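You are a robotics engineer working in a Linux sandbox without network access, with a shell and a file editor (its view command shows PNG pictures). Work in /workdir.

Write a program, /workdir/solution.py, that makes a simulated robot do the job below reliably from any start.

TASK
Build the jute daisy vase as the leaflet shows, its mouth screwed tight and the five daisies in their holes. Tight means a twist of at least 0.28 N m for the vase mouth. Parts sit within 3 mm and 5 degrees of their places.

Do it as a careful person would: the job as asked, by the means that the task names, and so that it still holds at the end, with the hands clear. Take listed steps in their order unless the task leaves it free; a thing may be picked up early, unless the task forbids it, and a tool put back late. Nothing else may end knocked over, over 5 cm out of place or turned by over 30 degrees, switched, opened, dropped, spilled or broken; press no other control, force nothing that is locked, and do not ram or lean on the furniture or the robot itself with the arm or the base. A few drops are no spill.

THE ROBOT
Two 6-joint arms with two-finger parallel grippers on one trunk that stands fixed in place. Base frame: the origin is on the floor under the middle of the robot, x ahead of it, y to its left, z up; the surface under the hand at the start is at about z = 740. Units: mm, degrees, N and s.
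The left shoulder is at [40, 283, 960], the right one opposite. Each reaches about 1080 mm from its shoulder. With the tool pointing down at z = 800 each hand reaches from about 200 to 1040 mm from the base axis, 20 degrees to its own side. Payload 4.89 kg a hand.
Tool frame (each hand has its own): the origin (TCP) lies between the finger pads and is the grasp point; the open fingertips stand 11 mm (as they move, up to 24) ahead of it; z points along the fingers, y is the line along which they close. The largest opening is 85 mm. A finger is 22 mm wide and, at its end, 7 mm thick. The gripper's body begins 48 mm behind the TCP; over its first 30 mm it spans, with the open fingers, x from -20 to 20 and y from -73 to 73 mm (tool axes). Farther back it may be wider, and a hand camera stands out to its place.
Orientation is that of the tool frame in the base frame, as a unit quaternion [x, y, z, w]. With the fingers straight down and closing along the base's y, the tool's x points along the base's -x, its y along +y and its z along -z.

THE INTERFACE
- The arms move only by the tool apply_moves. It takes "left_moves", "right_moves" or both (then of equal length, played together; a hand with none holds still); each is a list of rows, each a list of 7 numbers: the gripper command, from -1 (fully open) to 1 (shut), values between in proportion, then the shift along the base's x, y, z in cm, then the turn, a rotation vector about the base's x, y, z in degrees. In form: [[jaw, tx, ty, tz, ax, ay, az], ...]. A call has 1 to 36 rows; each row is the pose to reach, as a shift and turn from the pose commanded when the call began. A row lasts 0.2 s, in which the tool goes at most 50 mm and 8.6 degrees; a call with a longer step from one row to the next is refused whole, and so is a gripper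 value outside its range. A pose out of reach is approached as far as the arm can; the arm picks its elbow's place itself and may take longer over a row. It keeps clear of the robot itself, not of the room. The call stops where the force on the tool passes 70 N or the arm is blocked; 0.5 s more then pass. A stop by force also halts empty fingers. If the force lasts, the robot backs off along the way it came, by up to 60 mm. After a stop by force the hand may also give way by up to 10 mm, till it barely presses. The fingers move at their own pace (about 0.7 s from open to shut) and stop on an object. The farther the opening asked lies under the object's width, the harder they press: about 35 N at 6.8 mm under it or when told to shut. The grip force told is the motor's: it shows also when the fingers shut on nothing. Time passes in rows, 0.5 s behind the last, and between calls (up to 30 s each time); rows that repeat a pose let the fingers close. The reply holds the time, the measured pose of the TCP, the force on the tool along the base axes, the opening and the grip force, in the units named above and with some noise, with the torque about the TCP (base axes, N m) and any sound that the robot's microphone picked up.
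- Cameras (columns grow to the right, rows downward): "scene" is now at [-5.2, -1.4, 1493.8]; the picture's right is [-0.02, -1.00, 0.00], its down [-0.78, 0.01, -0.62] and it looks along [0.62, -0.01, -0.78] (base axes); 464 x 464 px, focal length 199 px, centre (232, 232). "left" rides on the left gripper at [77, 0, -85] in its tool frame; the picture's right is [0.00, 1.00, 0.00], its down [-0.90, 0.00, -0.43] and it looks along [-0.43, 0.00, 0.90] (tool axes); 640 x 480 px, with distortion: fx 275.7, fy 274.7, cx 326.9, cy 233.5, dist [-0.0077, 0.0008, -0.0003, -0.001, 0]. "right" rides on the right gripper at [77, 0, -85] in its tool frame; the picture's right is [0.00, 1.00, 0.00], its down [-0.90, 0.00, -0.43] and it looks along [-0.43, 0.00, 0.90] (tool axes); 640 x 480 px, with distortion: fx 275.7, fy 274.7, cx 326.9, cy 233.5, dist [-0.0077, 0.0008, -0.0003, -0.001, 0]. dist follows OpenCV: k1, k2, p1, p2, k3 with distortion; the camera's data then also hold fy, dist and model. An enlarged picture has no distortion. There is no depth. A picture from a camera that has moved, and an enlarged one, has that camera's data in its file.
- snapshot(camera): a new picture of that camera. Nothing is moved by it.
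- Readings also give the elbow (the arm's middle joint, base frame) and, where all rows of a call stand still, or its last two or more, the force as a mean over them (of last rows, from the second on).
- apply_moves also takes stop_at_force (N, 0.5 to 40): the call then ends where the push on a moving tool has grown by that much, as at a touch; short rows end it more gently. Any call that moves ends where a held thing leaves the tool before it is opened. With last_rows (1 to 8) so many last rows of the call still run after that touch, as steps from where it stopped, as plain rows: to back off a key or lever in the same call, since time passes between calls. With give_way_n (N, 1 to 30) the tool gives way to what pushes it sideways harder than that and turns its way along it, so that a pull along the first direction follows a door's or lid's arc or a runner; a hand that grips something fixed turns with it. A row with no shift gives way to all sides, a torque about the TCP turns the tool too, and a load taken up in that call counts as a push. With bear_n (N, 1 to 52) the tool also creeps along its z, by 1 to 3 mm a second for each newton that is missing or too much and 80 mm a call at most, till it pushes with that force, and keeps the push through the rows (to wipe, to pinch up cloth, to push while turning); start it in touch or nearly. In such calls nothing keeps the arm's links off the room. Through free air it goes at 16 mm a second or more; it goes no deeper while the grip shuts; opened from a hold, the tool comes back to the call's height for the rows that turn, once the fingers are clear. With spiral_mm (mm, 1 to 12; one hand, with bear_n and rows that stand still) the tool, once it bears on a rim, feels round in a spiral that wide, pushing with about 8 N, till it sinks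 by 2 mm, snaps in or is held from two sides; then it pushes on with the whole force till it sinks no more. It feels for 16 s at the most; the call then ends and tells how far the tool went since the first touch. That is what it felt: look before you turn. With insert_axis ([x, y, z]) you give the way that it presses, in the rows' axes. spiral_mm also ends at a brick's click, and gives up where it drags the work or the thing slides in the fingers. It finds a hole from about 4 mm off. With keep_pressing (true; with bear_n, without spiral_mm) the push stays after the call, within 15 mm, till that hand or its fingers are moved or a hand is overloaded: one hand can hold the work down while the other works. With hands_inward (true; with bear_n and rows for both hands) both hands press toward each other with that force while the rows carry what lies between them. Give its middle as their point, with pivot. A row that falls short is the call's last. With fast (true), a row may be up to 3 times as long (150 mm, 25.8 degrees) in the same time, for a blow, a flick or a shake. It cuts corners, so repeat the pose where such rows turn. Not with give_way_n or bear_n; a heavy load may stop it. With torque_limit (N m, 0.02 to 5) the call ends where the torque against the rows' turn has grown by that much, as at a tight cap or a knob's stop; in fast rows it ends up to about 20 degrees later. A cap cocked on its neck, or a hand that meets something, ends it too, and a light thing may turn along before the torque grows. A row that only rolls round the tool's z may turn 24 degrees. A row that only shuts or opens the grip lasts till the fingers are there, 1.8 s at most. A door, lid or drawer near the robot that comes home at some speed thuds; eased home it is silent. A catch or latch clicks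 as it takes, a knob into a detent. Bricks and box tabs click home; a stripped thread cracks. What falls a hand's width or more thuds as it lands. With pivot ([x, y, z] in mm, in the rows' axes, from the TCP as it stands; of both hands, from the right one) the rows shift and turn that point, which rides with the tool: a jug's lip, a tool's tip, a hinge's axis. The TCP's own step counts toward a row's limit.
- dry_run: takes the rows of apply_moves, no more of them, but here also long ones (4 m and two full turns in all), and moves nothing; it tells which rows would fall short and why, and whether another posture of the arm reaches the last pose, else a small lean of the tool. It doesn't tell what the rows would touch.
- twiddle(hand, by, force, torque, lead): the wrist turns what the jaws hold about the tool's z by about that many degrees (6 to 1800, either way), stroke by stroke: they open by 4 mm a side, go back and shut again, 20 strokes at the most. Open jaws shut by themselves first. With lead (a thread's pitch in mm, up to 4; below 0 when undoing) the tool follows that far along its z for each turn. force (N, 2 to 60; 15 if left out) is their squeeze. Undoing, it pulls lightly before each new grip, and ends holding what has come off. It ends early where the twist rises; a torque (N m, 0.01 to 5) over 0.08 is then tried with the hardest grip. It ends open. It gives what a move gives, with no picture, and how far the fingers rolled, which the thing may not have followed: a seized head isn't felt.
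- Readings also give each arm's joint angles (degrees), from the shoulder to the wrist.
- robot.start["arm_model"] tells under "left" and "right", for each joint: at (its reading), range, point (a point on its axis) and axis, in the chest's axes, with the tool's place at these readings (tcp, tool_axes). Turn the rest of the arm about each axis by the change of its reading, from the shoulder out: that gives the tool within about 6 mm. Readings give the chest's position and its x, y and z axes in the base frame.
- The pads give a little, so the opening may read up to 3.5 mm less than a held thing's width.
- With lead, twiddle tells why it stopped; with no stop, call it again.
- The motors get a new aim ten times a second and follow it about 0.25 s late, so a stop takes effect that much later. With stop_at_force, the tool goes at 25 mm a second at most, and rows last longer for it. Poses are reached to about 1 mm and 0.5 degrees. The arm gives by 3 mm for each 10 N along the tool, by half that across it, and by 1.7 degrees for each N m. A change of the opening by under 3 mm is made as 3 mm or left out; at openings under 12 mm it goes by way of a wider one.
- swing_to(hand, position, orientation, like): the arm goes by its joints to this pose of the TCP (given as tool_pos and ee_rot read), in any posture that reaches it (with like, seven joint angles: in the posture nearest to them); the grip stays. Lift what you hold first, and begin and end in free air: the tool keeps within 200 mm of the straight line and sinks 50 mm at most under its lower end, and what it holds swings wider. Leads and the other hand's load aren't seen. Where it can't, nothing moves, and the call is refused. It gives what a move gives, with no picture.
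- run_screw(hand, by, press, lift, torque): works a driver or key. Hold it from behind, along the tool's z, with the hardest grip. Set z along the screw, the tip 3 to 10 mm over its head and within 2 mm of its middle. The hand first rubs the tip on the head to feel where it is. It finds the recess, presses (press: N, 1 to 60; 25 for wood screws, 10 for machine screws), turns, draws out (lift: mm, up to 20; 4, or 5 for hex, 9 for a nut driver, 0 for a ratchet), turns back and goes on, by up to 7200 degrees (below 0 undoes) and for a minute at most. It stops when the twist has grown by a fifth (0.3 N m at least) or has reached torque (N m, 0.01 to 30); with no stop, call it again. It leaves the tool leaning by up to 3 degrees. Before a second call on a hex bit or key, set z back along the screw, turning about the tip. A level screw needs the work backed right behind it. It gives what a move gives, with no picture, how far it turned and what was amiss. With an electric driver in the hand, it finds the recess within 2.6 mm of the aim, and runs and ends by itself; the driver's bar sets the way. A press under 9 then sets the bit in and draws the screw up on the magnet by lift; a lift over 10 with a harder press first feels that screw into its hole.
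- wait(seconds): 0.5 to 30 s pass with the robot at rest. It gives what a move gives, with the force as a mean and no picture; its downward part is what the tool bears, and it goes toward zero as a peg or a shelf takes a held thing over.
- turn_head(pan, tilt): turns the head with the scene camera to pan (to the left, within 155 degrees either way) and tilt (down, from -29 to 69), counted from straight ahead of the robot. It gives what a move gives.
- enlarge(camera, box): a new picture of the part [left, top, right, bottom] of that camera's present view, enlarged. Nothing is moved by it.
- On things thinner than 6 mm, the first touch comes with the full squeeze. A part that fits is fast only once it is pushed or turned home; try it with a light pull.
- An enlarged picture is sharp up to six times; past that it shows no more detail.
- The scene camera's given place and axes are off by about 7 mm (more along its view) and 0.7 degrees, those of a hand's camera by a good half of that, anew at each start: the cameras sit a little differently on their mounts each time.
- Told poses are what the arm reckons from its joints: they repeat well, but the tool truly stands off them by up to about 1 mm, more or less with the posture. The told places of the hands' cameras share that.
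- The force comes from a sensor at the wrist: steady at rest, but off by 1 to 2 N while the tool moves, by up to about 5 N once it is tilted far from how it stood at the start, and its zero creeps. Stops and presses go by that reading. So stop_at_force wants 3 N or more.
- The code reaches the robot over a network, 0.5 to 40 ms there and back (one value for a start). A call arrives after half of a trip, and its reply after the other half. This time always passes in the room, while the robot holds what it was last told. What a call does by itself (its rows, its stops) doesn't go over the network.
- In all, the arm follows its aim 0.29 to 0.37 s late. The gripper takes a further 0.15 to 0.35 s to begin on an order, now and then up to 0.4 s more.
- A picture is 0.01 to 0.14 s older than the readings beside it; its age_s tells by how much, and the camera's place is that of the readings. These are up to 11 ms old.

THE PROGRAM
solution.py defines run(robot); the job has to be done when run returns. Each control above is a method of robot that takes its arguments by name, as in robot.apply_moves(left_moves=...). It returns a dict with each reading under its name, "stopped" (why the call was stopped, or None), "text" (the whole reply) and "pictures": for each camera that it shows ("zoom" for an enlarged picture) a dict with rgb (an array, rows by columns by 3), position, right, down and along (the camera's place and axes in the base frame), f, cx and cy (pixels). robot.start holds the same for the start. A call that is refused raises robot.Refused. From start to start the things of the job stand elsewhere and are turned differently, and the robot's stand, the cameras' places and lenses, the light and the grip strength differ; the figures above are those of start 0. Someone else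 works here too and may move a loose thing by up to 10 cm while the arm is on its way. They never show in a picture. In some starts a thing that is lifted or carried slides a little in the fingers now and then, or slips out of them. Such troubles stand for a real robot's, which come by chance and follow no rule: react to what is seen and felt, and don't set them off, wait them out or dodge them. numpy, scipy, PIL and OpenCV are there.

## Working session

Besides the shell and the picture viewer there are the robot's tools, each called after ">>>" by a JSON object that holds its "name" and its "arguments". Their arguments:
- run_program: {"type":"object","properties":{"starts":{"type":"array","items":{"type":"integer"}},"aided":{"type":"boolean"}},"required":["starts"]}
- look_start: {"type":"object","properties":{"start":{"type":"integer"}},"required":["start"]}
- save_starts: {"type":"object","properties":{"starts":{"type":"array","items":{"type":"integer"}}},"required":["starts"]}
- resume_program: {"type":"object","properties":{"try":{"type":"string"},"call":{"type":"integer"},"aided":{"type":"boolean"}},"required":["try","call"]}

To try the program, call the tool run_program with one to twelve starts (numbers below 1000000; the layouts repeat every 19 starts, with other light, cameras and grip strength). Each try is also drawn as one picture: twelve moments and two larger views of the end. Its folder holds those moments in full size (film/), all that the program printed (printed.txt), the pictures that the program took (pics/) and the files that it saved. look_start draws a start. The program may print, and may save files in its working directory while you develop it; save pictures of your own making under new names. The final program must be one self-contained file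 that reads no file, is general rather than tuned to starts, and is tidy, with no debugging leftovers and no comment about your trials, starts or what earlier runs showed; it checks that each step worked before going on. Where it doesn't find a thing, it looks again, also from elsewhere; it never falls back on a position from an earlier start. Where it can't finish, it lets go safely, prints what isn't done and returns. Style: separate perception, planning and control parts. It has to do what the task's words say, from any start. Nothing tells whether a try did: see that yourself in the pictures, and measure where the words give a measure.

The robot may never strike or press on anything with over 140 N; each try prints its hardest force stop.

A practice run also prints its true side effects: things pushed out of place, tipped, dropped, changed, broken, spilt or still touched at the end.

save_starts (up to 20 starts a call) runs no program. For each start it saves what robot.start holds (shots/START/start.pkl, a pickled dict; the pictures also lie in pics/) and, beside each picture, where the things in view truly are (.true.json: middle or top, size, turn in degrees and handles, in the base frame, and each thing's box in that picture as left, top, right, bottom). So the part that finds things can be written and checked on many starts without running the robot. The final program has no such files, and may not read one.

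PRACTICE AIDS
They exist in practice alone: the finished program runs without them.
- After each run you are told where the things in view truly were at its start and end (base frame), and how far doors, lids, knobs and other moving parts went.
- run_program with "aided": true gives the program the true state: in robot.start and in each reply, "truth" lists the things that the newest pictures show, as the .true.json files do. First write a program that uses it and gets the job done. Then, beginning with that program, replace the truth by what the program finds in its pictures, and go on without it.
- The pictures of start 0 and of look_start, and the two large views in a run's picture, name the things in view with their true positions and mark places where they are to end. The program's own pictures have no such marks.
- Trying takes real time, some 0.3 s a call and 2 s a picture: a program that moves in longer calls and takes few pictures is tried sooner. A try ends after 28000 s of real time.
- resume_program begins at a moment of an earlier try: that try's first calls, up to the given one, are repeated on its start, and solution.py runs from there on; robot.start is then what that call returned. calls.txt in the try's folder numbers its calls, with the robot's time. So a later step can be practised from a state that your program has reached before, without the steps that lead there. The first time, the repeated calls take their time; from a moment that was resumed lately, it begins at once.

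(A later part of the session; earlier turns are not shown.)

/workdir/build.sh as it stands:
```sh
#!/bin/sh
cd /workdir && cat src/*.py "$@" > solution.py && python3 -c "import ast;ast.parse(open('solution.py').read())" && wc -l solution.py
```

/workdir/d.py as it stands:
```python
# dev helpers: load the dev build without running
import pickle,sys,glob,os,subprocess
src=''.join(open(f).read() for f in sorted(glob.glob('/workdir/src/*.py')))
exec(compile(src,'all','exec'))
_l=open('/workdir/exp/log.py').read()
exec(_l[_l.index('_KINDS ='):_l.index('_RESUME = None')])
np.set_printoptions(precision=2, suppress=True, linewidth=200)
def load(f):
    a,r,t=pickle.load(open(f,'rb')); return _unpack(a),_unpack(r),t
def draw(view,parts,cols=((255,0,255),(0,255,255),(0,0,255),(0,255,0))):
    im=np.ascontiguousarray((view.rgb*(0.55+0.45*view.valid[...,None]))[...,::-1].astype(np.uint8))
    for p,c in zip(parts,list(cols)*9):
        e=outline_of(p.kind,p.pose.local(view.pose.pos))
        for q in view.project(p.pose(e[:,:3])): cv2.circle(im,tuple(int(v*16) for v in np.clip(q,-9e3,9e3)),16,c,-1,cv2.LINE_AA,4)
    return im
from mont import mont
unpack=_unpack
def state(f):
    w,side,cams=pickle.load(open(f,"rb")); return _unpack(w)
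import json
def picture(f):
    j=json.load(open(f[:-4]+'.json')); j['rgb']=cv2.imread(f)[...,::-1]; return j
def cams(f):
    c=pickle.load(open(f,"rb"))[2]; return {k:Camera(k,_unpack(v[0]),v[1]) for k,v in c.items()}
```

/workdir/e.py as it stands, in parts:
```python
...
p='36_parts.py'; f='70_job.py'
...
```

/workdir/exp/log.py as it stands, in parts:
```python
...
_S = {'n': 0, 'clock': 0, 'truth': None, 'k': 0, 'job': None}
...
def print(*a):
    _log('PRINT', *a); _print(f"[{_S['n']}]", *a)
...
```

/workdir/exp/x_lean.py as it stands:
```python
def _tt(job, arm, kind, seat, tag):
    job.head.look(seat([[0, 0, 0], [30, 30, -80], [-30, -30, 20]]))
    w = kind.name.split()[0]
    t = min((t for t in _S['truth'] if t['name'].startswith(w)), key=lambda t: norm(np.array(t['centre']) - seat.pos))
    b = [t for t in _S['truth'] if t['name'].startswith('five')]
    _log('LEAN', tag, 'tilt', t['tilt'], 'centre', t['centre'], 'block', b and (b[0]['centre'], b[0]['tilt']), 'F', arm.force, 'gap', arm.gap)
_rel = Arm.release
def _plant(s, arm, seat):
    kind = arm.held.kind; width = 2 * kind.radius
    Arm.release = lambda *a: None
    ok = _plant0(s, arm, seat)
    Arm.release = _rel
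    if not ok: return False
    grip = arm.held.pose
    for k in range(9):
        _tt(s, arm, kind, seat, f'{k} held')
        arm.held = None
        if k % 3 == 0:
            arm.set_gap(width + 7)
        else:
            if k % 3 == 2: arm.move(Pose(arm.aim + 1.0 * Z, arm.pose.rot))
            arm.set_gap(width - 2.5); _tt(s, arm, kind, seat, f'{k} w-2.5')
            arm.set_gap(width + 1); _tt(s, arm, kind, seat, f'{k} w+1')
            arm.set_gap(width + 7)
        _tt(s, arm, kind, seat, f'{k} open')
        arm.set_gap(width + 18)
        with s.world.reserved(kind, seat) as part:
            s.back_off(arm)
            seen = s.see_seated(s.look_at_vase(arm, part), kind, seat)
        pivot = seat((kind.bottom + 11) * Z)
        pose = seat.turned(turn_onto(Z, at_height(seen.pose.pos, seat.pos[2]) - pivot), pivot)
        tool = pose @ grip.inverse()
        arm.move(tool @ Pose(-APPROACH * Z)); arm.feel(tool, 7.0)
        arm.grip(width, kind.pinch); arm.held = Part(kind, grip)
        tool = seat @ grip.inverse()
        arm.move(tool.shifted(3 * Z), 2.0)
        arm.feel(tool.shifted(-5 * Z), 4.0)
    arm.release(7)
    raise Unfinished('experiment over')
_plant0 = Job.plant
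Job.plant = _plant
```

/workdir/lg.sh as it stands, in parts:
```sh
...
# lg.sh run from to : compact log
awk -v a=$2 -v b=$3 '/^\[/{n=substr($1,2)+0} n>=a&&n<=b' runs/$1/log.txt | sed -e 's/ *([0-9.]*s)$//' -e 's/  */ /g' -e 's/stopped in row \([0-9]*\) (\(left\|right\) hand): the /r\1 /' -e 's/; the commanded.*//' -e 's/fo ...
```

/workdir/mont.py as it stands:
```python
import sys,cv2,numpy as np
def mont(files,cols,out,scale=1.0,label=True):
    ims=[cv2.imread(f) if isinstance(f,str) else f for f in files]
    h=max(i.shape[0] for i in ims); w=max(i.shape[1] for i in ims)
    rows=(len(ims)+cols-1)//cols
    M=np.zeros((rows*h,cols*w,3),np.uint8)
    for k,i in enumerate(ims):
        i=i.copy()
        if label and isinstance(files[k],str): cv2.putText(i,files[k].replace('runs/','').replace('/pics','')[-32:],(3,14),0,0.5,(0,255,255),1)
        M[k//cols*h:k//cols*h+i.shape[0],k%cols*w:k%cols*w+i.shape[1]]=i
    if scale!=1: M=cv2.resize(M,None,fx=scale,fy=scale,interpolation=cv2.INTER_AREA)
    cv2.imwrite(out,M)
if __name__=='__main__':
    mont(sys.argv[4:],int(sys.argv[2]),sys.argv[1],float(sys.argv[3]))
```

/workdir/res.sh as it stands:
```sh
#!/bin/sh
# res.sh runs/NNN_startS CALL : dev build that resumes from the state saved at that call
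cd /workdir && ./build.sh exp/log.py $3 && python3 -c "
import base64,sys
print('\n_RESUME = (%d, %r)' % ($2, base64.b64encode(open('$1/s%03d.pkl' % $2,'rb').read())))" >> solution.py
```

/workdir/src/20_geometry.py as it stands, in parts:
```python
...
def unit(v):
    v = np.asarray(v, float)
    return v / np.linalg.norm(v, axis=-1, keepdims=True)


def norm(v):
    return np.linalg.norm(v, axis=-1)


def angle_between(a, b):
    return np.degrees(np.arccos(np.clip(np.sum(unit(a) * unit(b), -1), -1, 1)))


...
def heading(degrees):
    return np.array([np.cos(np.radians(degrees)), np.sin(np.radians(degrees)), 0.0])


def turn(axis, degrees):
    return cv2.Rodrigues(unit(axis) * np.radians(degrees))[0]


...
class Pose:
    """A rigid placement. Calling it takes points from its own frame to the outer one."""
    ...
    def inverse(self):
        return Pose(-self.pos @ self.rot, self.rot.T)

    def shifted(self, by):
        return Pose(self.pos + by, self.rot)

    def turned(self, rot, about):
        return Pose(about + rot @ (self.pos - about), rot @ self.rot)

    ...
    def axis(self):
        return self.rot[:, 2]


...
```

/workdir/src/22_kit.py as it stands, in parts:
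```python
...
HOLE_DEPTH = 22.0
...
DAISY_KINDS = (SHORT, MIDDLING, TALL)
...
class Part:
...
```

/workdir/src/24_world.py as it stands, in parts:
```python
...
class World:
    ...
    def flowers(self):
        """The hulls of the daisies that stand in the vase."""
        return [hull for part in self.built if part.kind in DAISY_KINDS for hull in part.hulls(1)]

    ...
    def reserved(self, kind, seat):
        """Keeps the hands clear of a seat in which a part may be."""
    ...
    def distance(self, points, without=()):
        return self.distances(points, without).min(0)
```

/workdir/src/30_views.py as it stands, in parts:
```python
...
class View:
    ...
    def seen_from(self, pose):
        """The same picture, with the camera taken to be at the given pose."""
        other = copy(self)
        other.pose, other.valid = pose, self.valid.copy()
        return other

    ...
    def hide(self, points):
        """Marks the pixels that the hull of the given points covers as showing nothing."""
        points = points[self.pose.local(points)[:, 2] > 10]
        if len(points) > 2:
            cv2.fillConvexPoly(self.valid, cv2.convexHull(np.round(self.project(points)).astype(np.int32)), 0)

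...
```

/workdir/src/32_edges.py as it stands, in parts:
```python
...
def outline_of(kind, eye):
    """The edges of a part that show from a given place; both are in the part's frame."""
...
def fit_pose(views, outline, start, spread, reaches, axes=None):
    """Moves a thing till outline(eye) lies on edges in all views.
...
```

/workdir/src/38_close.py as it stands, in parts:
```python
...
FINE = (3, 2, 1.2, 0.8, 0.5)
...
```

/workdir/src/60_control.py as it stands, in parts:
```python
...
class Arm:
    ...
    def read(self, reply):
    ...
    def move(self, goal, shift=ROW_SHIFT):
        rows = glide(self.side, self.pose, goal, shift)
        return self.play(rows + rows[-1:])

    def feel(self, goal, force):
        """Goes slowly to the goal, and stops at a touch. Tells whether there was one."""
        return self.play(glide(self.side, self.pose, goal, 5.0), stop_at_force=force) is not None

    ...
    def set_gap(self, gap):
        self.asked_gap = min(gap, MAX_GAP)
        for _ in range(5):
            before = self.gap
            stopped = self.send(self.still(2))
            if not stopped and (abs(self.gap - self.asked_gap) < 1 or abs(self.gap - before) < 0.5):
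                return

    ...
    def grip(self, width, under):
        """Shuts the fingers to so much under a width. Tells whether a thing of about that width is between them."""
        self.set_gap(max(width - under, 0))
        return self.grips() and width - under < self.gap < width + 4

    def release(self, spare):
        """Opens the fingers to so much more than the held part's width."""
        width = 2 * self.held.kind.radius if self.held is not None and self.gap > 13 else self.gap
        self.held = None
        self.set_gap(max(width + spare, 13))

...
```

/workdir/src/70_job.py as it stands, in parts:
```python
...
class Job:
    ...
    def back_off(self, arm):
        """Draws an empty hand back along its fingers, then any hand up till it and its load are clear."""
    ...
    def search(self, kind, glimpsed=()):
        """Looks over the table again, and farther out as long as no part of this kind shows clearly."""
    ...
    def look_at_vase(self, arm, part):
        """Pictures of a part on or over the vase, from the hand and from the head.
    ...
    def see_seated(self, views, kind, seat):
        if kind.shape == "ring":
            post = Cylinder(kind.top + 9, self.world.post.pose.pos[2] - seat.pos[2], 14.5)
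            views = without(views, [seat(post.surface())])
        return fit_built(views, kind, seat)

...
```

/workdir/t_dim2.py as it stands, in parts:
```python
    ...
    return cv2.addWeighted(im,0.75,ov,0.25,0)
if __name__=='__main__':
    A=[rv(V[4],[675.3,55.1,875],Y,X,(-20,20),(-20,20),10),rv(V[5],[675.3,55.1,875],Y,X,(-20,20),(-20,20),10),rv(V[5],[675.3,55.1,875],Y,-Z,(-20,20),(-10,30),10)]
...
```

```bash
cd /workdir && grep 'LEAN\|fit_built' runs/032_start16/log.txt | sed -e 's/  */ /g;s/\.0\b//g;s/tall pink daisy at [^]]*\]//;s/LEAN //;s/centre //;s/block //;s/ ([0-9.]*s)//;s/ yaw [-0-9]*//' | cut -c1-130
```

```text
[390 633] 0 held tilt 1 [623, 6, 931] ([624, 5, 889], 0) F [1.8 0.6 1.7] gap 32.3
[392 634] 0 open tilt 3 [624, 8, 931] ([624, 5, 889], 0) F [1.8 0.1 1. ] gap 48.8
[396 637] fit_built  tilt 0.5 score 0.56 err [-0.66 2.02 -0.08] true tilt 3 off [-0.42 4.05 -0.58]
[403 646] 1 held tilt 1 [623, 7, 931] ([624, 6, 889], 0) F [1.5 0.5 1.7] gap 32.3
[406 648] 1 w-2.5 tilt 1 [623, 7, 931] ([624, 6, 889], 0) F [1.3 0.6 1.1] gap 40
[408 649] 1 w+1 tilt 1 [624, 7, 931] ([624, 6, 889], 0) F [1.6 0.5 1.4] gap 43.1
[410 651] 1 open tilt 1 [623, 7, 931] ([624, 6, 889], 0) F [1.6 0.6 1.5] gap 49.3
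[414 654] fit_built  tilt 4 score 0.52 err [ 0.32 3.91 -0.73] true tilt 1 off [-1.41 1.51 -1.34]
[421 662] 2 held tilt 1 [624, 6, 931] ([624, 6, 889], 0) F [1.9 0.4 0.7] gap 32.8
[425 666] 2 w-2.5 tilt 3 [624, 7, 931] ([624, 5, 889], 0) F [ 1.4 -0.4 -0.1] gap 40.5
[427 668] 2 w+1 tilt 3 [624, 8, 931] ([624, 5, 889], 0) F [ 1.3 -0.3 0.1] gap 43.1
[429 669] 2 open tilt 3 [624, 8, 931] ([624, 5, 889], 0) F [ 1.5 -0.1 -0.2] gap 49.3
[433 672] fit_built  tilt 1.6 score 0.51 err [-0.8 3.42 -0.61] true tilt 3 off [-0.46 3.97 -1.13]
[440 681] 3 held tilt 1 [623, 6, 931] ([624, 6, 889], 0) F [1.3 0.3 1.2] gap 32.8
[442 682] 3 open tilt 2 [625, 6, 931] ([624, 6, 889], 0) F [0.9 0.8 0.4] gap 49.3
[446 685] fit_built  tilt 3.5 score 0.59 err [-0. 2.69 -0.26] true tilt 4 off [ 4.71 2.81 -0.84]
[453 695] 4 held tilt 0 [624, 7, 931] ([624, 6, 889], 0) F [1.5 0.6 1.7] gap 32.3
[455 696] 4 w-2.5 tilt 1 [624, 7, 931] ([624, 6, 889], 0) F [1.3 0.2 1. ] gap 40
[457 698] 4 w+1 tilt 1 [624, 7, 931] ([624, 6, 889], 0) F [1.4 0.3 1. ] gap 42.9
[459 699] 4 open tilt 1 [623, 7, 931] ([624, 6, 889], 0) F [1.3 0.2 1.1] gap 48.8
[463 702] fit_built  tilt 4.1 score 0.52 err [-0.01 3.83 -0.75] true tilt 1 off [-1.92 1.32 -1.38]
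[470 711] 5 held tilt 1 [623, 7, 931] ([625, 6, 889], 0) F [1.3 0.6 1.6] gap 32.8
[474 714] 5 w-2.5 tilt 2 [624, 8, 931] ([625, 6, 889], 0) F [1.1 0. 1.4] gap 40.5
[476 716] 5 w+1 tilt 2 [624, 8, 931] ([625, 6, 889], 0) F [0.9 0.5 1.1] gap 43.1
[478 718] 5 open tilt 2 [624, 8, 931] ([625, 6, 889], 0) F [0.9 0.3 0.9] gap 49.3
[482 720] fit_built  tilt 1.8 score 0.49 err [-0.92 2.84 -0.59] true tilt 2 off [-1.21 3.17 -1.12]
[489 729] 6 held tilt 1 [624, 7, 931] ([625, 6, 889], 0) F [1.3 0.6 2.2] gap 32.8
[491 731] 6 open tilt 2 [623, 7, 931] ([625, 6, 889], 0) F [0.8 0.2 1.5] gap 49.3
[495 734] fit_built  tilt 4.4 score 0.53 err [-0.33 4.13 -0.88] true tilt 2 off [-2.57 1.54 -1.52]
[502 742] 7 held tilt 1 [623, 7, 931] ([625, 6, 889], 0) F [1.4 0.8 1.1] gap 32.8
[504 744] 7 w-2.5 tilt 1 [624, 7, 931] ([625, 6, 889], 0) F [1.5 0.5 0.2] gap 39.6
[506 745] 7 w+1 tilt 0 [624, 6, 931] ([625, 6, 889], 0) F [1.2 0.7 0.5] gap 43.1
[508 746] 7 open tilt 3 [624, 4, 931] ([625, 6, 889], 0) F [1.4 0.8 0.7] gap 49.3
[512 749] fit_built  tilt 5.1 score 0.65 err [-0.56 2.93 -0.06] true tilt 3 off [-1.2 -3.47 -0.75]
[519 759] 8 held tilt 1 [624, 7, 931] ([625, 6, 889], 0) F [1.3 0.7 1.5] gap 32.3
[522 761] 8 w-2.5 tilt 1 [624, 7, 931] ([625, 6, 889], 0) F [0.9 0.3 1.3] gap 40
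[524 763] 8 w+1 tilt 2 [624, 7, 931] ([625, 6, 889], 0) F [0.8 0.3 1.1] gap 42.9
[526 764] 8 open tilt 2 [624, 7, 931] ([625, 6, 889], 0) F [0.8 0.4 1.1] gap 48.8
[530 767] fit_built  tilt 3.3 score 0.53 err [-0.72 4.33 -0.86] true tilt 2 off [-0.92 2.39 -1.44]
```

```bash
cd /workdir && python3 - <<'E'
s=open('exp/x_lean.py').read()
i=s.index('    for k in range(9):'); j=s.index('        arm.set_gap(width + 18)')
s=s[:i]+'''    pivot = seat((kind.bottom + 11) * Z)
    for k in range(12):
        u = heading([45, -90, 225, 90, 135, -90, -45, 90, 45, 0, 225, 180][k])
        lean, shift = (1.6, 1.2) if k % 2 == 0 else (1.4, 1.0)
        tool = seat.turned(turn(np.cross(Z, u), lean), pivot).shifted(shift * u) @ grip.inverse()
        if k == 0: arm.move(Pose(arm.aim + 3 * Z, arm.pose.rot))
        arm.move(tool.shifted(3 * Z), 2.0)
        arm.feel(tool.shifted(-5 * Z), 4.0)
        _tt(s, arm, kind, seat, f'{k} u {u[:2]} held')
        arm.held = None
        if k < 8: arm.set_gap(width + 1)
'''+s[j:]
s=s.replace('''        arm.feel(tool.shifted(-5 * Z), 4.0)
    arm.release(7)''','''    arm.release(7)''').replace("b[0]['tilt'])","b[0]['yaw'])")
open('exp/x_lean.py','w').write(s)
E
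./res.sh runs/030_start16 362 exp/x_lean.py
```

```text
2320 solution.py
```

>>> {"name": "resume_program", "arguments": {"try": "030_start16", "call": 362, "aided": true}}

```text
start 16: the program ran to its end; ended at 818 s after 183 calls; force stops 0; side effects: none; picture: runs/033_start16/film.png
truly, at the start (base frame, mm): green wound ring middle [677.0, 307.0, 758.0], turned 123.0 degrees; cream wound ring middle [679.0, 92.0, 758.0], turned -102.0 degrees; red wound ring middle [585.0, 275.0, 758.0], turned -90.0 degrees; beige wound ring middle [665.0, 205.0, 758.0], turned -90.0 degrees; purple wound ring middle [530.0, 123.0, 758.0], turned 110.0 degrees; five-hole stem block middle [569.0, -175.0, 762.0], turned 84.0 degrees; short twine daisy middle [734.0, -285.0, 754.0], turned 147.0 degrees; short twine daisy middle [734.0, -20.0, 754.0], turned 60.0 degrees; middling twine daisy middle [667.0, -74.0, 758.0], turned 134.0 degrees; middling twine daisy middle [661.0, -336.0, 753.0], turned 45.0 degrees; tall twine daisy middle [740.0, -129.0, 757.0], turned -159.0 degrees; vase mouth middle [551.0, -89.0, 764.0], turned -176.0 degrees; vase foot middle [625.0, 5.0, 812.0], turned -90.0 degrees; project board middle [625.0, 5.0, 756.0], turned -90.0 degrees
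truly, at the end (base frame, mm): green wound ring middle [625.0, 5.0, 774.0], turned 87.0 degrees; cream wound ring middle [626.0, 5.0, 793.0], turned -117.0 degrees; red wound ring middle [626.0, 5.0, 812.0], turned -116.0 degrees; beige wound ring middle [626.0, 5.0, 831.0], turned -122.0 degrees; purple wound ring middle [626.0, 5.0, 850.0], turned 88.0 degrees; five-hole stem block middle [626.0, 6.0, 889.0], turned 91.0 degrees; short twine daisy middle [625.0, 26.0, 908.0], turned -4.0 degrees; short twine daisy middle [625.0, -14.0, 908.0], turned 161.0 degrees; middling twine daisy middle [605.0, 7.0, 919.0], turned 135.0 degrees; tall twine daisy middle [624.0, 8.0, 931.0], turned 134.0 degrees; vase mouth middle [625.0, 5.0, 875.0], turned 115.0 degrees
[544] Stopped, as experiment over. Not built in: tall pink daisy.
```

```bash
cd /workdir && cat > ll.sh <<'E'
#!/bin/sh
grep 'LEAN\|fit_built' runs/$1/log.txt | sed -e 's/  */ /g;s/\.0\b//g;s/[a-z]* [a-z]* daisy at [^]]*\]//;s/LEAN //;s/centre //;s/block //;s/ ([0-9.]*s)//;s/ yaw [-0-9]*//;s/ F \[.*//;s/fit_built  tilt [0-9.]*//;s/err [^]]*\] //;s/^[^]]*\]//' | cut -c1-130
E
chmod +x ll.sh; ./ll.sh 033_start16
```

```text
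 0 u [0.71 0.71] held tilt 3 [626, 7, 931] ([625, 5, 889], 89)
  score 0.53 true tilt 4 off [ 2.75 4.12 -1.04]
 1 u [ 0. -1.] held tilt 1 [625, 4, 931] ([625, 5, 889], 89)
  score 0.61 true tilt 2 off [ 0.92 1.64 -0.38]
 2 u [-0.71 -0.71] held tilt 2 [624, 5, 931] ([625, 5, 889], 89)
  score 0.54 true tilt 3 off [-2.22 -0.96 -1.99]
 3 u [0. 1.] held tilt 3 [625, 8, 931] ([625, 6, 889], 90)
  score 0.56 true tilt 3 off [-0.28 3.66 -0.84]
 4 u [-0.71 0.71] held tilt 3 [624, 8, 931] ([625, 6, 889], 90)
  score 0.53 true tilt 2 off [-1.49 3.45 -1.42]
 5 u [ 0. -1.] held tilt 1 [625, 5, 931] ([625, 6, 889], 90)
  score 0.62 true tilt 2 off [-0.74 -3.03 -0.69]
 6 u [ 0.71 -0.71] held tilt 1 [627, 5, 931] ([625, 6, 889], 90)
  score 0.53 true tilt 4 off [-3.9 3.36 -1.42]
 7 u [0. 1.] held tilt 3 [626, 8, 931] ([625, 6, 889], 89)
  score 0.53 true tilt 3 off [-0.77 4.18 0.31]
 8 u [0.71 0.71] held tilt 2 [627, 8, 931] ([625, 6, 889], 89)
  score 0.57 true tilt 4 off [-4.78 3.05 -0.9 ]
 9 u [1. 0.] held tilt 1 [628, 7, 931] ([626, 6, 889], 91)
  score 0.53 true tilt 4 off [-5.01 0.64 -1.2 ]
 10 u [-0.71 -0.71] held tilt 2 [625, 5, 931] ([626, 6, 889], 90)
  score 0.51 true tilt 4 off [-1.59 -0.87 -1.5 ]
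 11 u [-1. 0.] held tilt 3 [624, 6, 931] ([626, 6, 889], 90)
  score 0.50 true tilt 4 off [-5.05 0.42 -1.44]
```

```bash
cd /workdir && python3 - <<'E'
s=open('exp/x_lean.py').read()
i=s.index('    for k in range(12):'); j=s.index('        pivot = seat((kind.bottom + 11) * Z)\n        pose')
s=s[:i]+'''    for k in range(5):
        tool = seat @ grip.inverse()
        if k: arm.move(tool.shifted(3 * Z), 2.0); arm.feel(tool.shifted(-5 * Z), 4.0)
        _tt(s, arm, kind, seat, f'{k} held')
        arm.held = None
        arm.set_gap(width + 1)
        arm.set_gap(width + 18)
        for dt in (0.5, 0.6, 0.7, 3, 10):
            arm.robot.wait(seconds=dt); _tt(s, arm, kind, seat, f'{k} +{dt}')
        with s.world.reserved(kind, seat) as part:
            s.back_off(arm)
            seen = s.see_seated(s.look_at_vase(arm, part), kind, seat)
'''+s[j:]
s=s.replace("'F', arm.force","'mid', [(t['centre'][:2], t['tilt']) for t in _S['truth'] if t['name'].startswith('midd')], 'F', arm.force")
open('exp/x_lean.py','w').write(s)
E
./res.sh runs/030_start13 421 exp/x_lean.py
```

```text
2318 solution.py
```

>>> {"name": "resume_program", "arguments": {"try": "030_start13", "call": 421, "aided": true}}

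```text
start 13: the program ran to its end; ended at 908 s after 142 calls; force stops 0; side effects: none; picture: runs/034_start13/film.png
truly, at the start (base frame, mm): green wound ring middle [741.0, 506.0, 754.0], turned 124.0 degrees; cream wound ring middle [825.0, 265.0, 758.0], turned -90.0 degrees; red wound ring middle [824.0, 439.0, 758.0], turned -73.0 degrees; beige wound ring middle [835.0, 356.0, 758.0], turned -7.0 degrees; purple wound ring middle [690.0, 250.0, 758.0], turned -39.0 degrees; five-hole stem block middle [774.0, -151.0, 762.0], turned -77.0 degrees; short twine daisy middle [686.0, 145.0, 764.0], turned -65.0 degrees; short twine daisy middle [882.0, 39.0, 764.0], turned -66.0 degrees; middling twine daisy middle [790.0, 5.0, 758.0], turned -171.0 degrees; middling twine daisy middle [843.0, -238.0, 749.0], turned -100.0 degrees; tall twine daisy middle [901.0, 203.0, 757.0], turned -152.0 degrees; vase mouth middle [653.0, 49.0, 761.0], turned -102.0 degrees; vase foot middle [775.0, 155.0, 812.0], turned -90.0 degrees
truly, at the end (base frame, mm): green wound ring middle [775.0, 155.0, 774.0], turned 83.0 degrees; cream wound ring middle [775.0, 156.0, 793.0], turned -105.0 degrees; red wound ring middle [775.0, 155.0, 812.0], turned -103.0 degrees; beige wound ring middle [776.0, 155.0, 831.0], turned -28.0 degrees; purple wound ring middle [775.0, 155.0, 850.0], turned -67.0 degrees; five-hole stem block middle [775.0, 154.0, 889.0], turned -88.0 degrees; short twine daisy middle [776.0, 134.0, 908.0], turned -19.0 degrees; short twine daisy middle [775.0, 174.0, 908.0], turned -9.0 degrees; middling twine daisy middle [757.0, 155.0, 919.0], turned -163.0 degrees; middling twine daisy middle [795.0, 153.0, 919.0],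 turned 179.0 degrees; tall twine daisy middle [777.0, 156.0, 931.0], turned 111.0 degrees; vase mouth middle [775.0, 155.0, 875.0], turned -171.0 degrees
[562] Stopped, as experiment over. Not built in: tall pink daisy.
```

```bash
cd /workdir && ./ll.sh 034_start13
```

```text
 0 held tilt 0 [775, 154, 931] ([775, 154, 889], -89) mid [([755, 155], 3), ([796, 153], 4)]
 0 +0.5 tilt 3 [775, 156, 931] ([775, 154, 889], -89) mid [([755, 155], 3), ([796, 153], 4)]
 0 +0.6 tilt 3 [775, 156, 931] ([775, 154, 889], -89) mid [([755, 155], 3), ([796, 153], 4)]
 0 +0.7 tilt 3 [775, 156, 931] ([775, 154, 889], -89) mid [([755, 155], 3), ([796, 153], 4)]
 0 +3 tilt 3 [775, 156, 931] ([775, 154, 889], -89) mid [([755, 155], 3), ([796, 153], 4)]
 0 +10 tilt 3 [775, 156, 931] ([775, 154, 889], -89) mid [([755, 155], 3), ([796, 153], 4)]
  score 0.64 true tilt 3 off [-0.66 3.94 -0.78]
 1 held tilt 0 [776, 153, 931] ([775, 154, 889], -89) mid [([755, 155], 4), ([796, 153], 4)]
 1 +0.5 tilt 3 [773, 155, 931] ([775, 154, 889], -89) mid [([755, 155], 4), ([796, 153], 4)]
 1 +0.6 tilt 3 [773, 155, 931] ([775, 154, 889], -89) mid [([755, 155], 4), ([796, 153], 4)]
 1 +0.7 tilt 3 [773, 155, 931] ([775, 154, 889], -89) mid [([755, 155], 4), ([796, 153], 4)]
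 1 +3 tilt 3 [773, 155, 931] ([775, 154, 889], -89) mid [([755, 155], 4), ([796, 153], 4)]
 1 +10 tilt 3 [773, 155, 931] ([775, 154, 889], -89) mid [([755, 155], 4), ([796, 153], 4)]
  score 0.62 true tilt 3 off [-4.88 0.55 -0.64]
 2 held tilt 1 [776, 154, 931] ([775, 154, 889], -89) mid [([755, 155], 4), ([796, 153], 4)]
 2 +0.5 tilt 3 [774, 155, 931] ([775, 154, 889], -89) mid [([755, 155], 4), ([796, 153], 4)]
 2 +0.6 tilt 3 [774, 155, 931] ([775, 154, 889], -89) mid [([755, 155], 4), ([796, 153], 4)]
 2 +0.7 tilt 3 [774, 155, 931] ([775, 154, 889], -89) mid [([755, 155], 4), ([796, 153], 4)]
 2 +3 tilt 3 [774, 155, 931] ([775, 154, 889], -89) mid [([755, 155], 4), ([796, 153], 4)]
 2 +10 tilt 3 [774, 155, 931] ([775, 154, 889], -89) mid [([755, 155], 4), ([796, 153], 4)]
  score 0.60 true tilt 3 off [-3.83 0.71 -0.48]
 3 held tilt 0 [775, 153, 931] ([775, 154, 889], -88) mid [([755, 155], 4), ([796, 153], 4)]
 3 +0.5 tilt 3 [774, 156, 931] ([775, 154, 889], -88) mid [([755, 155], 4), ([796, 153], 4)]
 3 +0.6 tilt 3 [774, 156, 931] ([775, 154, 889], -88) mid [([755, 155], 4), ([796, 153], 4)]
 3 +0.7 tilt 3 [774, 156, 931] ([775, 154, 889], -88) mid [([755, 155], 4), ([796, 153], 4)]
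 3 +3 tilt 3 [774, 156, 931] ([775, 154, 889], -88) mid [([755, 155], 4), ([796, 153], 4)]
 3 +10 tilt 3 [774, 156, 931] ([775, 154, 889], -88) mid [([755, 155], 4), ([796, 153], 4)]
  score 0.59 true tilt 3 off [-1.97 3.24 -1.07]
 4 held tilt 1 [774, 154, 931] ([775, 154, 889], -87) mid [([754, 155], 4), ([795, 154], 4)]
 4 +0.5 tilt 3 [777, 155, 931] ([775, 154, 889], -87) mid [([754, 155], 4), ([795, 154], 4)]
 4 +0.6 tilt 3 [777, 155, 931] ([775, 154, 889], -87) mid [([754, 155], 4), ([795, 154], 4)]
 4 +0.7 tilt 3 [777, 155, 931] ([775, 154, 889], -87) mid [([754, 155], 4), ([795, 154], 4)]
 4 +3 tilt 3 [777, 155, 931] ([775, 154, 889], -87) mid [([754, 155], 4), ([795, 154], 4)]
 4 +10 tilt 3 [777, 155, 931] ([775, 154, 889], -87) mid [([754, 155], 4), ([795, 154], 4)]
  score 0.58 true tilt 3 off [ 4.99 0.18 -0.39]
```

```bash
cd /workdir && export OMP_NUM_THREADS=1 && cat > t.py <<'E'
from d import *
fs=['030_start16/d362','030_start17/d446','033_start16']
fs=[sorted(glob.glob('runs/%s*fit_built*'%f) or glob.glob('runs/%s/*fit_built*'%f))[-2 if '033' in f else -1] for f in fs]
rows=[]
for f in fs:
    a,r,t=load(f); views,kind,seat=a
    print(f,[(x['centre'],x['tilt'],x['box']) for x in t if x['name'].startswith(kind.name.split()[0])], seat.pos)
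    rows.append(np.hstack([cv2.resize(draw(v,[r]),(int(460*v.rgb.shape[1]/v.rgb.shape[0]),460)) for v in views]))
cv2.imwrite('v.png',np.vstack(rows))
E
python3 t.py
```

```text
Traceback (most recent call last):
  File "/workdir/t.py", line 7, in <module>
    print(f,[(x['centre'],x['tilt'],x['box']) for x in t if x['name'].startswith(kind.name.split()[0])], seat.pos)
                                    ~^^^^^^^
KeyError: 'box'
```

View /workdir/v.png

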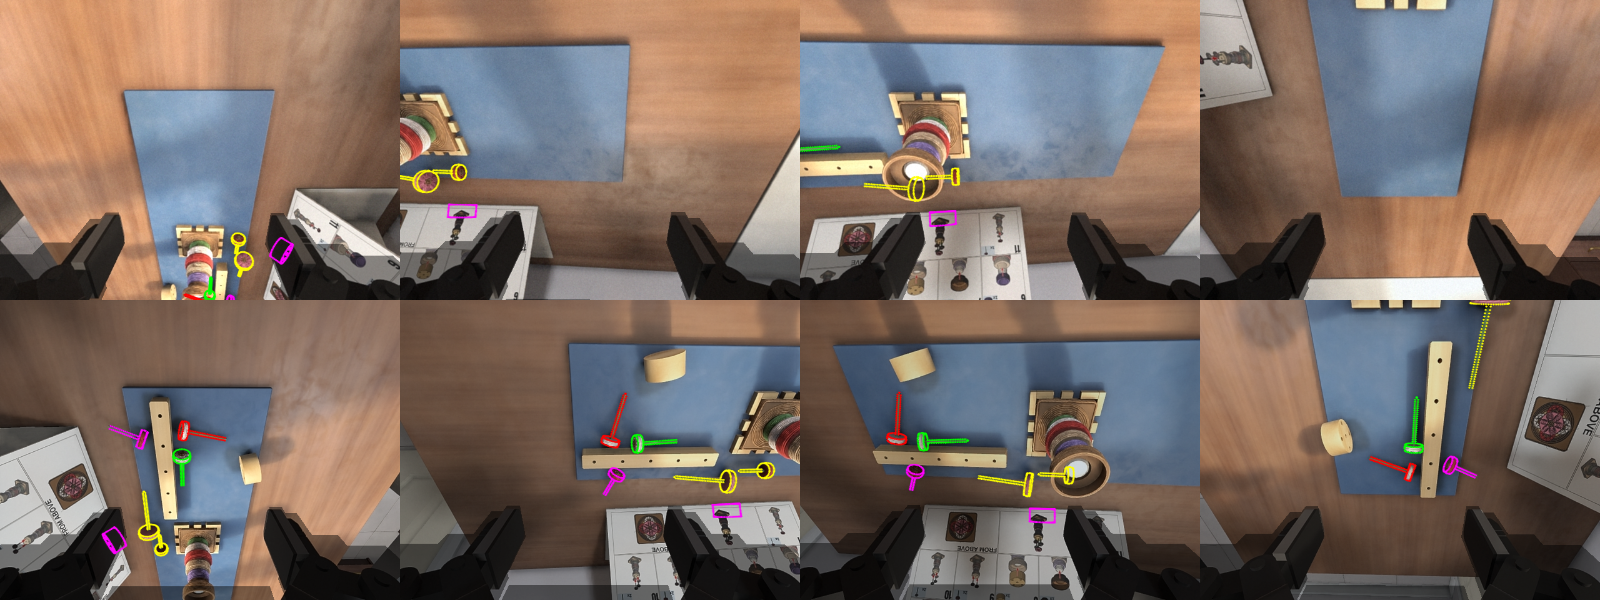

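```bash
cd /workdir && export OMP_NUM_THREADS=1 && sed -i "s/,x\['box'\]//" t.py && python3 t.py
```

```text
runs/030_start16/d362_fit_built85.pkl [([607.0, 7.0, 919.0], 5), ([646.0, 7.0, 919.0], 4)] [604.85   6.19 954.5 ]
runs/030_start17/d446_fit_built101.pkl [([726.0, 158.0, 931.0], 4)] [724.08 155.15 978.5 ]
runs/033_start16/d526_fit_built41.pkl [([623.0, 5.0, 931.0], 4)] [624.05   6.23 978.5 ]
```

View /workdir/v.png

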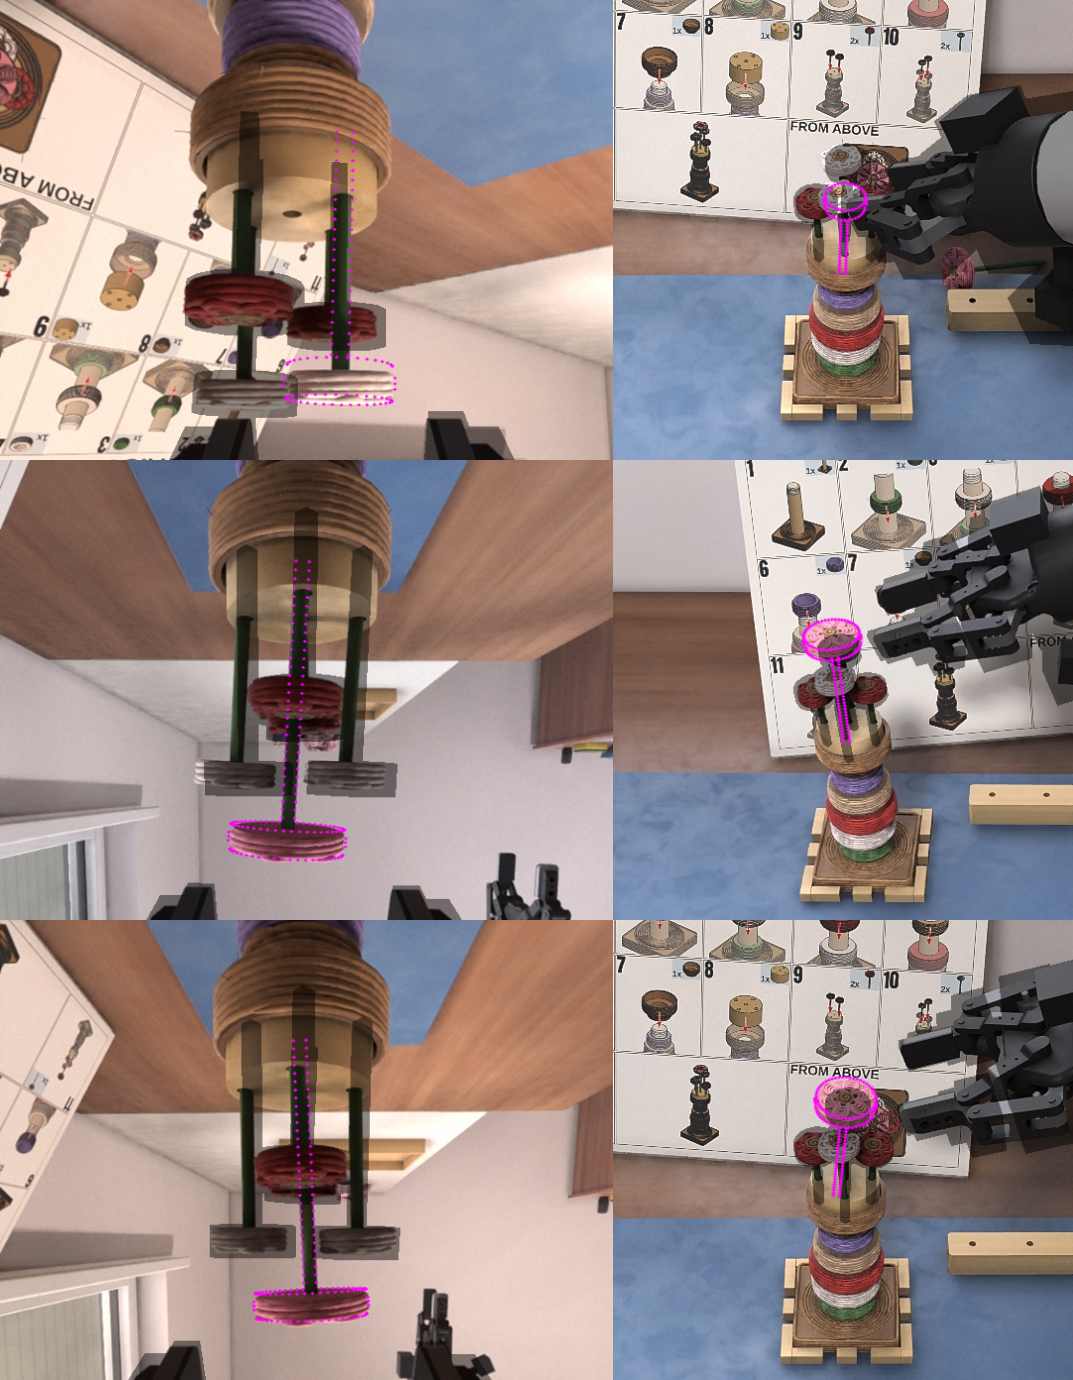

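```bash
cd /workdir && export OMP_NUM_THREADS=1 && cat > t.py <<'E'
from d import *
import re,time
PIVOT=12.0
def fit_lean(views, kind, seat, others):
    head, stem = kind.bodies
    shown = replace(kind, bodies=(head, replace(stem, low=stem.low + HOLE_DEPTH)))
    down = (kind.bottom + PIVOT) * Z
    pivot = Pose(seat(down))
    cache={}
    def outline(eye):
        rows = outline_of(shown, eye + down)
        rows = rows[np.abs(rows[:, 8]) < 0.5]
        eye_w = seat(eye+down)
        rows[:, :3] -= down
        return rows
    best=[]
    for a,b in product((-3,0,3),repeat=2):
        start = Pose(pivot.pos, turn(X, a) @ turn(Y, b)) 
        def visible(eye):
            rows = outline(eye)
            pts = start(rows[:, :3]); e=start(eye)
            sight = pts[:, None] + unit(e - pts)[:, None] * np.linspace(2, 70, 35)[:, None]
            hidden = np.any([o.distance(sight).min(1) < 1.5 for o in others], 0) if others else np.zeros(len(rows),bool)
            return rows[~hidden]
        pose,score=fit_pose(views, visible, start, [0.2,0.2,0.7,1.2,1.2,0], FINE[1:])
        best.append((score,pose))
    score,pose=max(best,key=lambda e:e[0])
    return Part(kind, pose@Pose(-down), score)
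def cases():
    for r in sorted(glob.glob('runs/027*')+glob.glob('runs/03*')):
        states=sorted(glob.glob(r+'/s[0-9]*.pkl'))
        for f in sorted(glob.glob(r+'/*fit_built*')):
            n=int(re.search(r'/d(\d+)',f).group(1))
            a,res,t=load(f)
            if a[1].shape!='daisy' or res.score<0.3: continue
            w=state([s for s in states if int(re.search(r'/s(\d+)',s).group(1))<n][-1])
            views,kind,seat=a
            for v in views:
                m=v.seen_from(v.pose); m.valid[:]=1
                for h in w.flowers(): m.hide(h)
                v.valid=np.maximum(v.valid,cv2.dilate(1-m.valid,np.ones((9,9))))
            tt=min((x for x in t if x['name'].startswith(kind.name.split()[0])),key=lambda x:norm(x['centre']-seat.pos))
            yield f,views,kind,seat,[p for p in w.built if p.kind in DAISY_KINDS],res,tt
if __name__=='__main__':
    out=[]
    for f,views,kind,seat,others,res,tt in cases():
        t0=time.time(); p=fit_lean(views,kind,seat,others)
        out.append((kind.name[:4],tt['tilt'],f[5:22],np.degrees(p.pose.axis[:2]),angle_between(p.pose.axis,Z),p.score,p.pose.pos[2]-seat.pos[2],time.time()-t0))
    for o in sorted(out,key=lambda o:(o[0],o[1])): print(o[0],o[1],o[2],np.round(o[3],1),'%.1f s%.2f z%.1f'%o[4:7])
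    print(out[-1][-1])
E
python3 t.py
```

```text
midd 0 027_start10/d441_ [-1.8 -1.6] 2.4 s0.70 z-0.4
midd 2 030_start16/d316_ [-0.   1.2] 1.2 s0.69 z0.2
midd 3 027_start10/d397_ [-0.1 -2.9] 2.9 s0.71 z0.0
midd 3 027_start6/d410_f [-3.5  0.9] 3.6 s0.56 z0.0
midd 3 027_start8/d432_f [ 3.4 -0.4] 3.4 s0.68 z0.0
midd 3 027_start8/d490_f [-0.2  1.2] 1.2 s0.57 z0.1
midd 3 030_start11/d397_ [0.1 3.6] 3.6 s0.71 z0.2
midd 3 030_start13/d377_ [ 3.  -0.1] 3.0 s0.82 z-0.0
midd 3 030_start13/d405_ [-0.5  3. ] 3.0 s0.78 z0.1
midd 3 030_start17/d317_ [-0.1  3.1] 3.1 s0.66 z0.0
midd 3 031_start9/d432_f [-0.4  2.4] 2.4 s0.66 z-0.2
midd 4 027_start1/d344_f [-2.9 -2.6] 3.9 s0.66 z-0.2
midd 4 030_start11/d362_ [2.9 2.9] 4.1 s0.63 z0.2
midd 4 030_start17/d415_ [2.8 2.7] 3.9 s0.65 z-1.0
midd 5 027_start1/d564_f [ 3.8 -3.7] 5.3 s0.74 z-0.4
midd 5 027_start6/d438_f [ 4.1 -3.3] 5.3 s0.64 z-0.7
midd 5 030_start16/d362_ [3.3 3. ] 4.5 s0.68 z-0.1
midd 5 031_start9/d508_f [3.  2.7] 4.1 s0.54 z-0.3
shor 0 027_start8/d357_f [-2.3 -0.2] 2.3 s0.59 z-0.6
shor 0 030_start11/d267_ [-0.1 -0.1] 0.1 s0.63 z0.1
shor 0 030_start13/d348_ [ 1.3 -0.4] 1.4 s0.68 z-0.3
shor 0 030_start16/d287_ [0.4 0.1] 0.4 s0.76 z-0.1
shor 1 027_start10/d340_ [-2.6 -1.5] 3.0 s0.69 z-0.8
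shor 1 027_start6/d381_f [-2.6  0.2] 2.6 s0.61 z-0.8
shor 2 027_start1/d316_f [ 0.5 -1.5] 1.6 s0.65 z-0.1
shor 2 030_start11/d333_ [-2.  -0.2] 2.0 s0.62 z-0.1
shor 2 031_start9/d375_f [-1.8  3.3] 3.7 s0.60 z-0.9
shor 3 027_start10/d295_ [1.2 1.5] 2.0 s0.73 z-0.5
shor 3 027_start6/d263_f [1.1 3.1] 3.3 s0.75 z-0.5
shor 3 027_start8/d276_f [1.  2.8] 3.0 s0.57 z-0.2
shor 3 030_start13/d305_ [ 0.7 -3.5] 3.5 s0.67 z-0.4
shor 3 030_start16/d259_ [2.6 1.3] 2.9 s0.62 z0.3
shor 3 030_start17/d286_ [0.5 3.4] 3.4 s0.63 z0.2
shor 3 031_start9/d404_f [ 2.4 -0.7] 2.5 s0.65 z-0.1
shor 4 027_start1/d273_f [-1.7  2.3] 2.9 s0.68 z-0.3
shor 4 030_start17/d258_ [-2.9  2.7] 4.0 s0.68 z-1.4
tall 0 027_start1/d593_f [-0.   0.7] 0.8 s0.65 z0.1
tall 0 027_start6/d489_f [-0.3  0. ] 0.3 s0.57 z-0.2
tall 0 027_start8/d535_f [-0.3 -0.4] 0.5 s0.68 z-0.0
tall 1 032_start16/d414_ [-1.   0.4] 1.0 s0.58 z-0.2
tall 1 032_start16/d463_ [-1.5 -0.3] 1.5 s0.59 z-0.3
tall 2 032_start16/d482_ [-1.   0.8] 1.3 s0.59 z-0.4
tall 2 032_start16/d495_ [-1.9 -0.3] 1.9 s0.57 z-0.4
tall 2 032_start16/d530_ [-0.7  0.6] 0.9 s0.59 z-0.3
tall 2 033_start16/d411_ [0.4 0.7] 0.8 s0.61 z0.1
tall 2 033_start16/d451_ [-1.   2.8] 3.0 s0.51 z0.2
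tall 2 033_start16/d464_ [-0.5 -2.4] 2.5 s0.61 z-0.2
tall 3 030_start13/d458_ [-0.2  2.6] 2.6 s0.55 z-0.5
tall 3 030_start16/d390_ [ 3.2 -1.5] 3.5 s0.65 z0.2
tall 3 031_start9/d537_f [3.3 0.9] 3.4 s0.54 z0.1
tall 3 032_start16/d396_ [-0.3  2.4] 2.4 s0.62 z-0.0
tall 3 032_start16/d433_ [-0.4  2.4] 2.5 s0.63 z0.1
tall 3 032_start16/d512_ [-0.8 -0.9] 1.1 s0.62 z0.5
tall 3 033_start16/d424_ [-1.5 -0.2] 1.6 s0.50 z0.1
tall 3 033_start16/d437_ [-0.2  2.4] 2.4 s0.63 z-0.2
tall 3 033_start16/d490_ [-0.5  2.5] 2.5 s0.63 z-0.2
tall 3 034_start13/d464_ [-0.1 -0.5] 0.5 s0.51 z0.5
tall 3 034_start13/d487_ [-3.3  0.4] 3.3 s0.57 z-0.7
tall 3 034_start13/d510_ [-2.5  0.2] 2.5 s0.59 z-0.5
tall 3 034_start13/d533_ [-1.3  2.5] 2.8 s0.56 z-0.7
tall 3 034_start13/d556_ [3.4 0.1] 3.4 s0.54 z-0.4
tall 4 030_start11/d425_ [ 3.5 -1.4] 3.8 s0.58 z-0.5
tall 4 030_start17/d446_ [3.1 2.8] 4.2 s0.53 z-1.0
tall 4 032_start16/d446_ [3.  1.5] 3.3 s0.61 z-0.2
tall 4 033_start16/d398_ [1.8 2.6] 3.2 s0.60 z0.2
tall 4 033_start16/d477_ [-2.8  2. ] 3.4 s0.59 z-0.2
tall 4 033_start16/d502_ [-3.2  1.9] 3.8 s0.60 z-0.2
tall 4 033_start16/d514_ [-3.5  0.4] 3.6 s0.54 z-0.1
tall 4 033_start16/d526_ [-2.2 -0.6] 2.3 s0.48 z-0.3
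tall 4 033_start16/d538_ [-3.6  0.5] 3.6 s0.59 z-0.2
tall 5 027_start10/d470_ [3.  2.8] 4.1 s0.52 z-0.3
0.44488954544067383
```

```bash
cd /workdir && cp t.py t_lean.py && python3 - <<'E'
s=open('exp/x_lean.py').read()
i=s.index('    for k in range(5):'); j=s.index('        with s.world.reserved')
s=s[:i]+'''    for k in range(11):
        tool = (seat @ grip.inverse()).shifted(heading(45 + 90 * k) * 1.0)
        if k: arm.move(tool.shifted(3 * Z), 2.0); arm.feel(tool.shifted(-5 * Z), 4.0)
        arm.held = None
        arm.set_gap(width + 12); _tt(s, arm, kind, seat, f'{k} open')
        for n in range(2):
            arm.set_gap(width + 2); arm.set_gap(width + 12); _tt(s, arm, kind, seat, f'   nudge')
        arm.set_gap(width + 18)
'''+s[j:]
s=s.replace("'mid', [(t['centre'][:2], t['tilt']) for t in _S['truth'] if t['name'].startswith('midd')], ","")
open('exp/x_lean.py','w').write(s)
E
./res.sh runs/030_start16 362 exp/x_lean.py
```

```text
2317 solution.py
```

>>> {"name": "resume_program", "arguments": {"try": "030_start16", "call": 362, "aided": true}}

```text
start 16: the program ran to its end; ended at 864 s after 236 calls; force stops 0; side effects: none; picture: runs/035_start16/film.png
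truly, at the start (base frame, mm): green wound ring middle [677.0, 307.0, 758.0], turned 123.0 degrees; cream wound ring middle [679.0, 92.0, 758.0], turned -102.0 degrees; red wound ring middle [585.0, 275.0, 758.0], turned -90.0 degrees; beige wound ring middle [665.0, 205.0, 758.0], turned -90.0 degrees; purple wound ring middle [530.0, 123.0, 758.0], turned 110.0 degrees; five-hole stem block middle [569.0, -175.0, 762.0], turned 84.0 degrees; short twine daisy middle [734.0, -285.0, 754.0], turned 147.0 degrees; short twine daisy middle [734.0, -20.0, 754.0], turned 60.0 degrees; middling twine daisy middle [667.0, -74.0, 758.0], turned 134.0 degrees; middling twine daisy middle [661.0, -336.0, 753.0], turned 45.0 degrees; tall twine daisy middle [740.0, -129.0, 757.0], turned -159.0 degrees; vase mouth middle [551.0, -89.0, 764.0], turned -176.0 degrees; vase foot middle [625.0, 5.0, 812.0], turned -90.0 degrees; project board middle [625.0, 5.0, 756.0], turned -90.0 degrees
truly, at the end (base frame, mm): green wound ring middle [625.0, 5.0, 774.0], turned 87.0 degrees; cream wound ring middle [626.0, 5.0, 793.0], turned -117.0 degrees; red wound ring middle [626.0, 5.0, 812.0], turned -116.0 degrees; beige wound ring middle [626.0, 5.0, 831.0], turned -122.0 degrees; purple wound ring middle [626.0, 5.0, 850.0], turned 88.0 degrees; five-hole stem block middle [625.0, 5.0, 889.0], turned 89.0 degrees; short twine daisy middle [625.0, 25.0, 908.0], turned -6.0 degrees; short twine daisy middle [625.0, -14.0, 908.0], turned 159.0 degrees; middling twine daisy middle [605.0, 7.0, 919.0], turned 134.0 degrees; tall twine daisy middle [623.0, 7.0, 931.0], turned 136.0 degrees; vase mouth middle [625.0, 5.0, 875.0], turned 115.0 degrees
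[597] Stopped, as experiment over. Not built in: tall pink daisy.
```

```bash
cd /workdir && ./ll.sh 035_start16 | sed -e 's/, 931\]/]/;s/, 889\]/]/'
```

```text
 0 open tilt 3 [624, 8] ([625, 6], 89)
 nudge tilt 3 [624, 8] ([625, 6], 89)
 nudge tilt 3 [624, 8] ([625, 6], 89)
  score 0.58 true tilt 3 off [-0.83 3.97 -0.61]
 1 open tilt 1 [624, 6] ([624, 5], 89)
 nudge tilt 1 [624, 6] ([624, 5], 89)
 nudge tilt 1 [624, 6] ([624, 5], 89)
  score 0.53 true tilt 1 off [ 0.23 1.61 -1.15]
 2 open tilt 4 [626, 6] ([624, 5], 88)
 nudge tilt 3 [624, 7] ([624, 5], 88)
 nudge tilt 3 [624, 7] ([624, 5], 88)
  score 0.56 true tilt 3 off [-0.36 4.08 -0.55]
 3 open tilt 1 [625, 6] ([624, 5], 88)
 nudge tilt 1 [625, 6] ([624, 5], 88)
 nudge tilt 1 [625, 6] ([624, 5], 88)
  score 0.53 true tilt 1 off [ 0.71 0.79 -0.97]
 4 open tilt 1 [625, 7] ([624, 5], 88)
 nudge tilt 1 [625, 7] ([624, 5], 88)
 nudge tilt 1 [625, 7] ([624, 5], 88)
  score 0.60 true tilt 1 off [ 0.68 1.8 -0.5 ]
 5 open tilt 0 [624, 6] ([625, 6], 89)
 nudge tilt 0 [624, 6] ([625, 6], 89)
 nudge tilt 0 [624, 6] ([625, 6], 89)
  score 0.59 true tilt 0 off [ 0.03 0.36 -0.72]
 6 open tilt 1 [624, 5] ([625, 6], 89)
 nudge tilt 3 [625, 8] ([625, 6], 89)
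 nudge tilt 3 [625, 8] ([625, 6], 89)
  score 0.59 true tilt 3 off [ 0.34 4.04 -0.14]
 7 open tilt 4 [623, 6] ([625, 5], 89)
 nudge tilt 3 [626, 7] ([625, 5], 89)
 nudge tilt 3 [626, 7] ([625, 5], 89)
  score 0.58 true tilt 3 off [0.71 3.76 0.04]
 8 open tilt 4 [623, 7] ([626, 6], 90)
 nudge tilt 3 [626, 8] ([626, 6], 90)
 nudge tilt 3 [626, 8] ([626, 6], 90)
  score 0.60 true tilt 3 off [ 1.19 3.59 -0.5 ]
 9 open tilt 3 [624, 7] ([625, 6], 89)
 nudge tilt 2 [626, 7] ([625, 6], 89)
 nudge tilt 3 [624, 8] ([625, 6], 89)
  score 0.54 true tilt 3 off [-3.43 3.1 -1.29]
 10 open tilt 4 [624, 8] ([625, 5], 89)
 nudge tilt 4 [624, 8] ([625, 5], 89)
 nudge tilt 4 [624, 8] ([625, 5], 89)
  score 0.60 true tilt 4 off [-2.22 3.8 -0.62]
```

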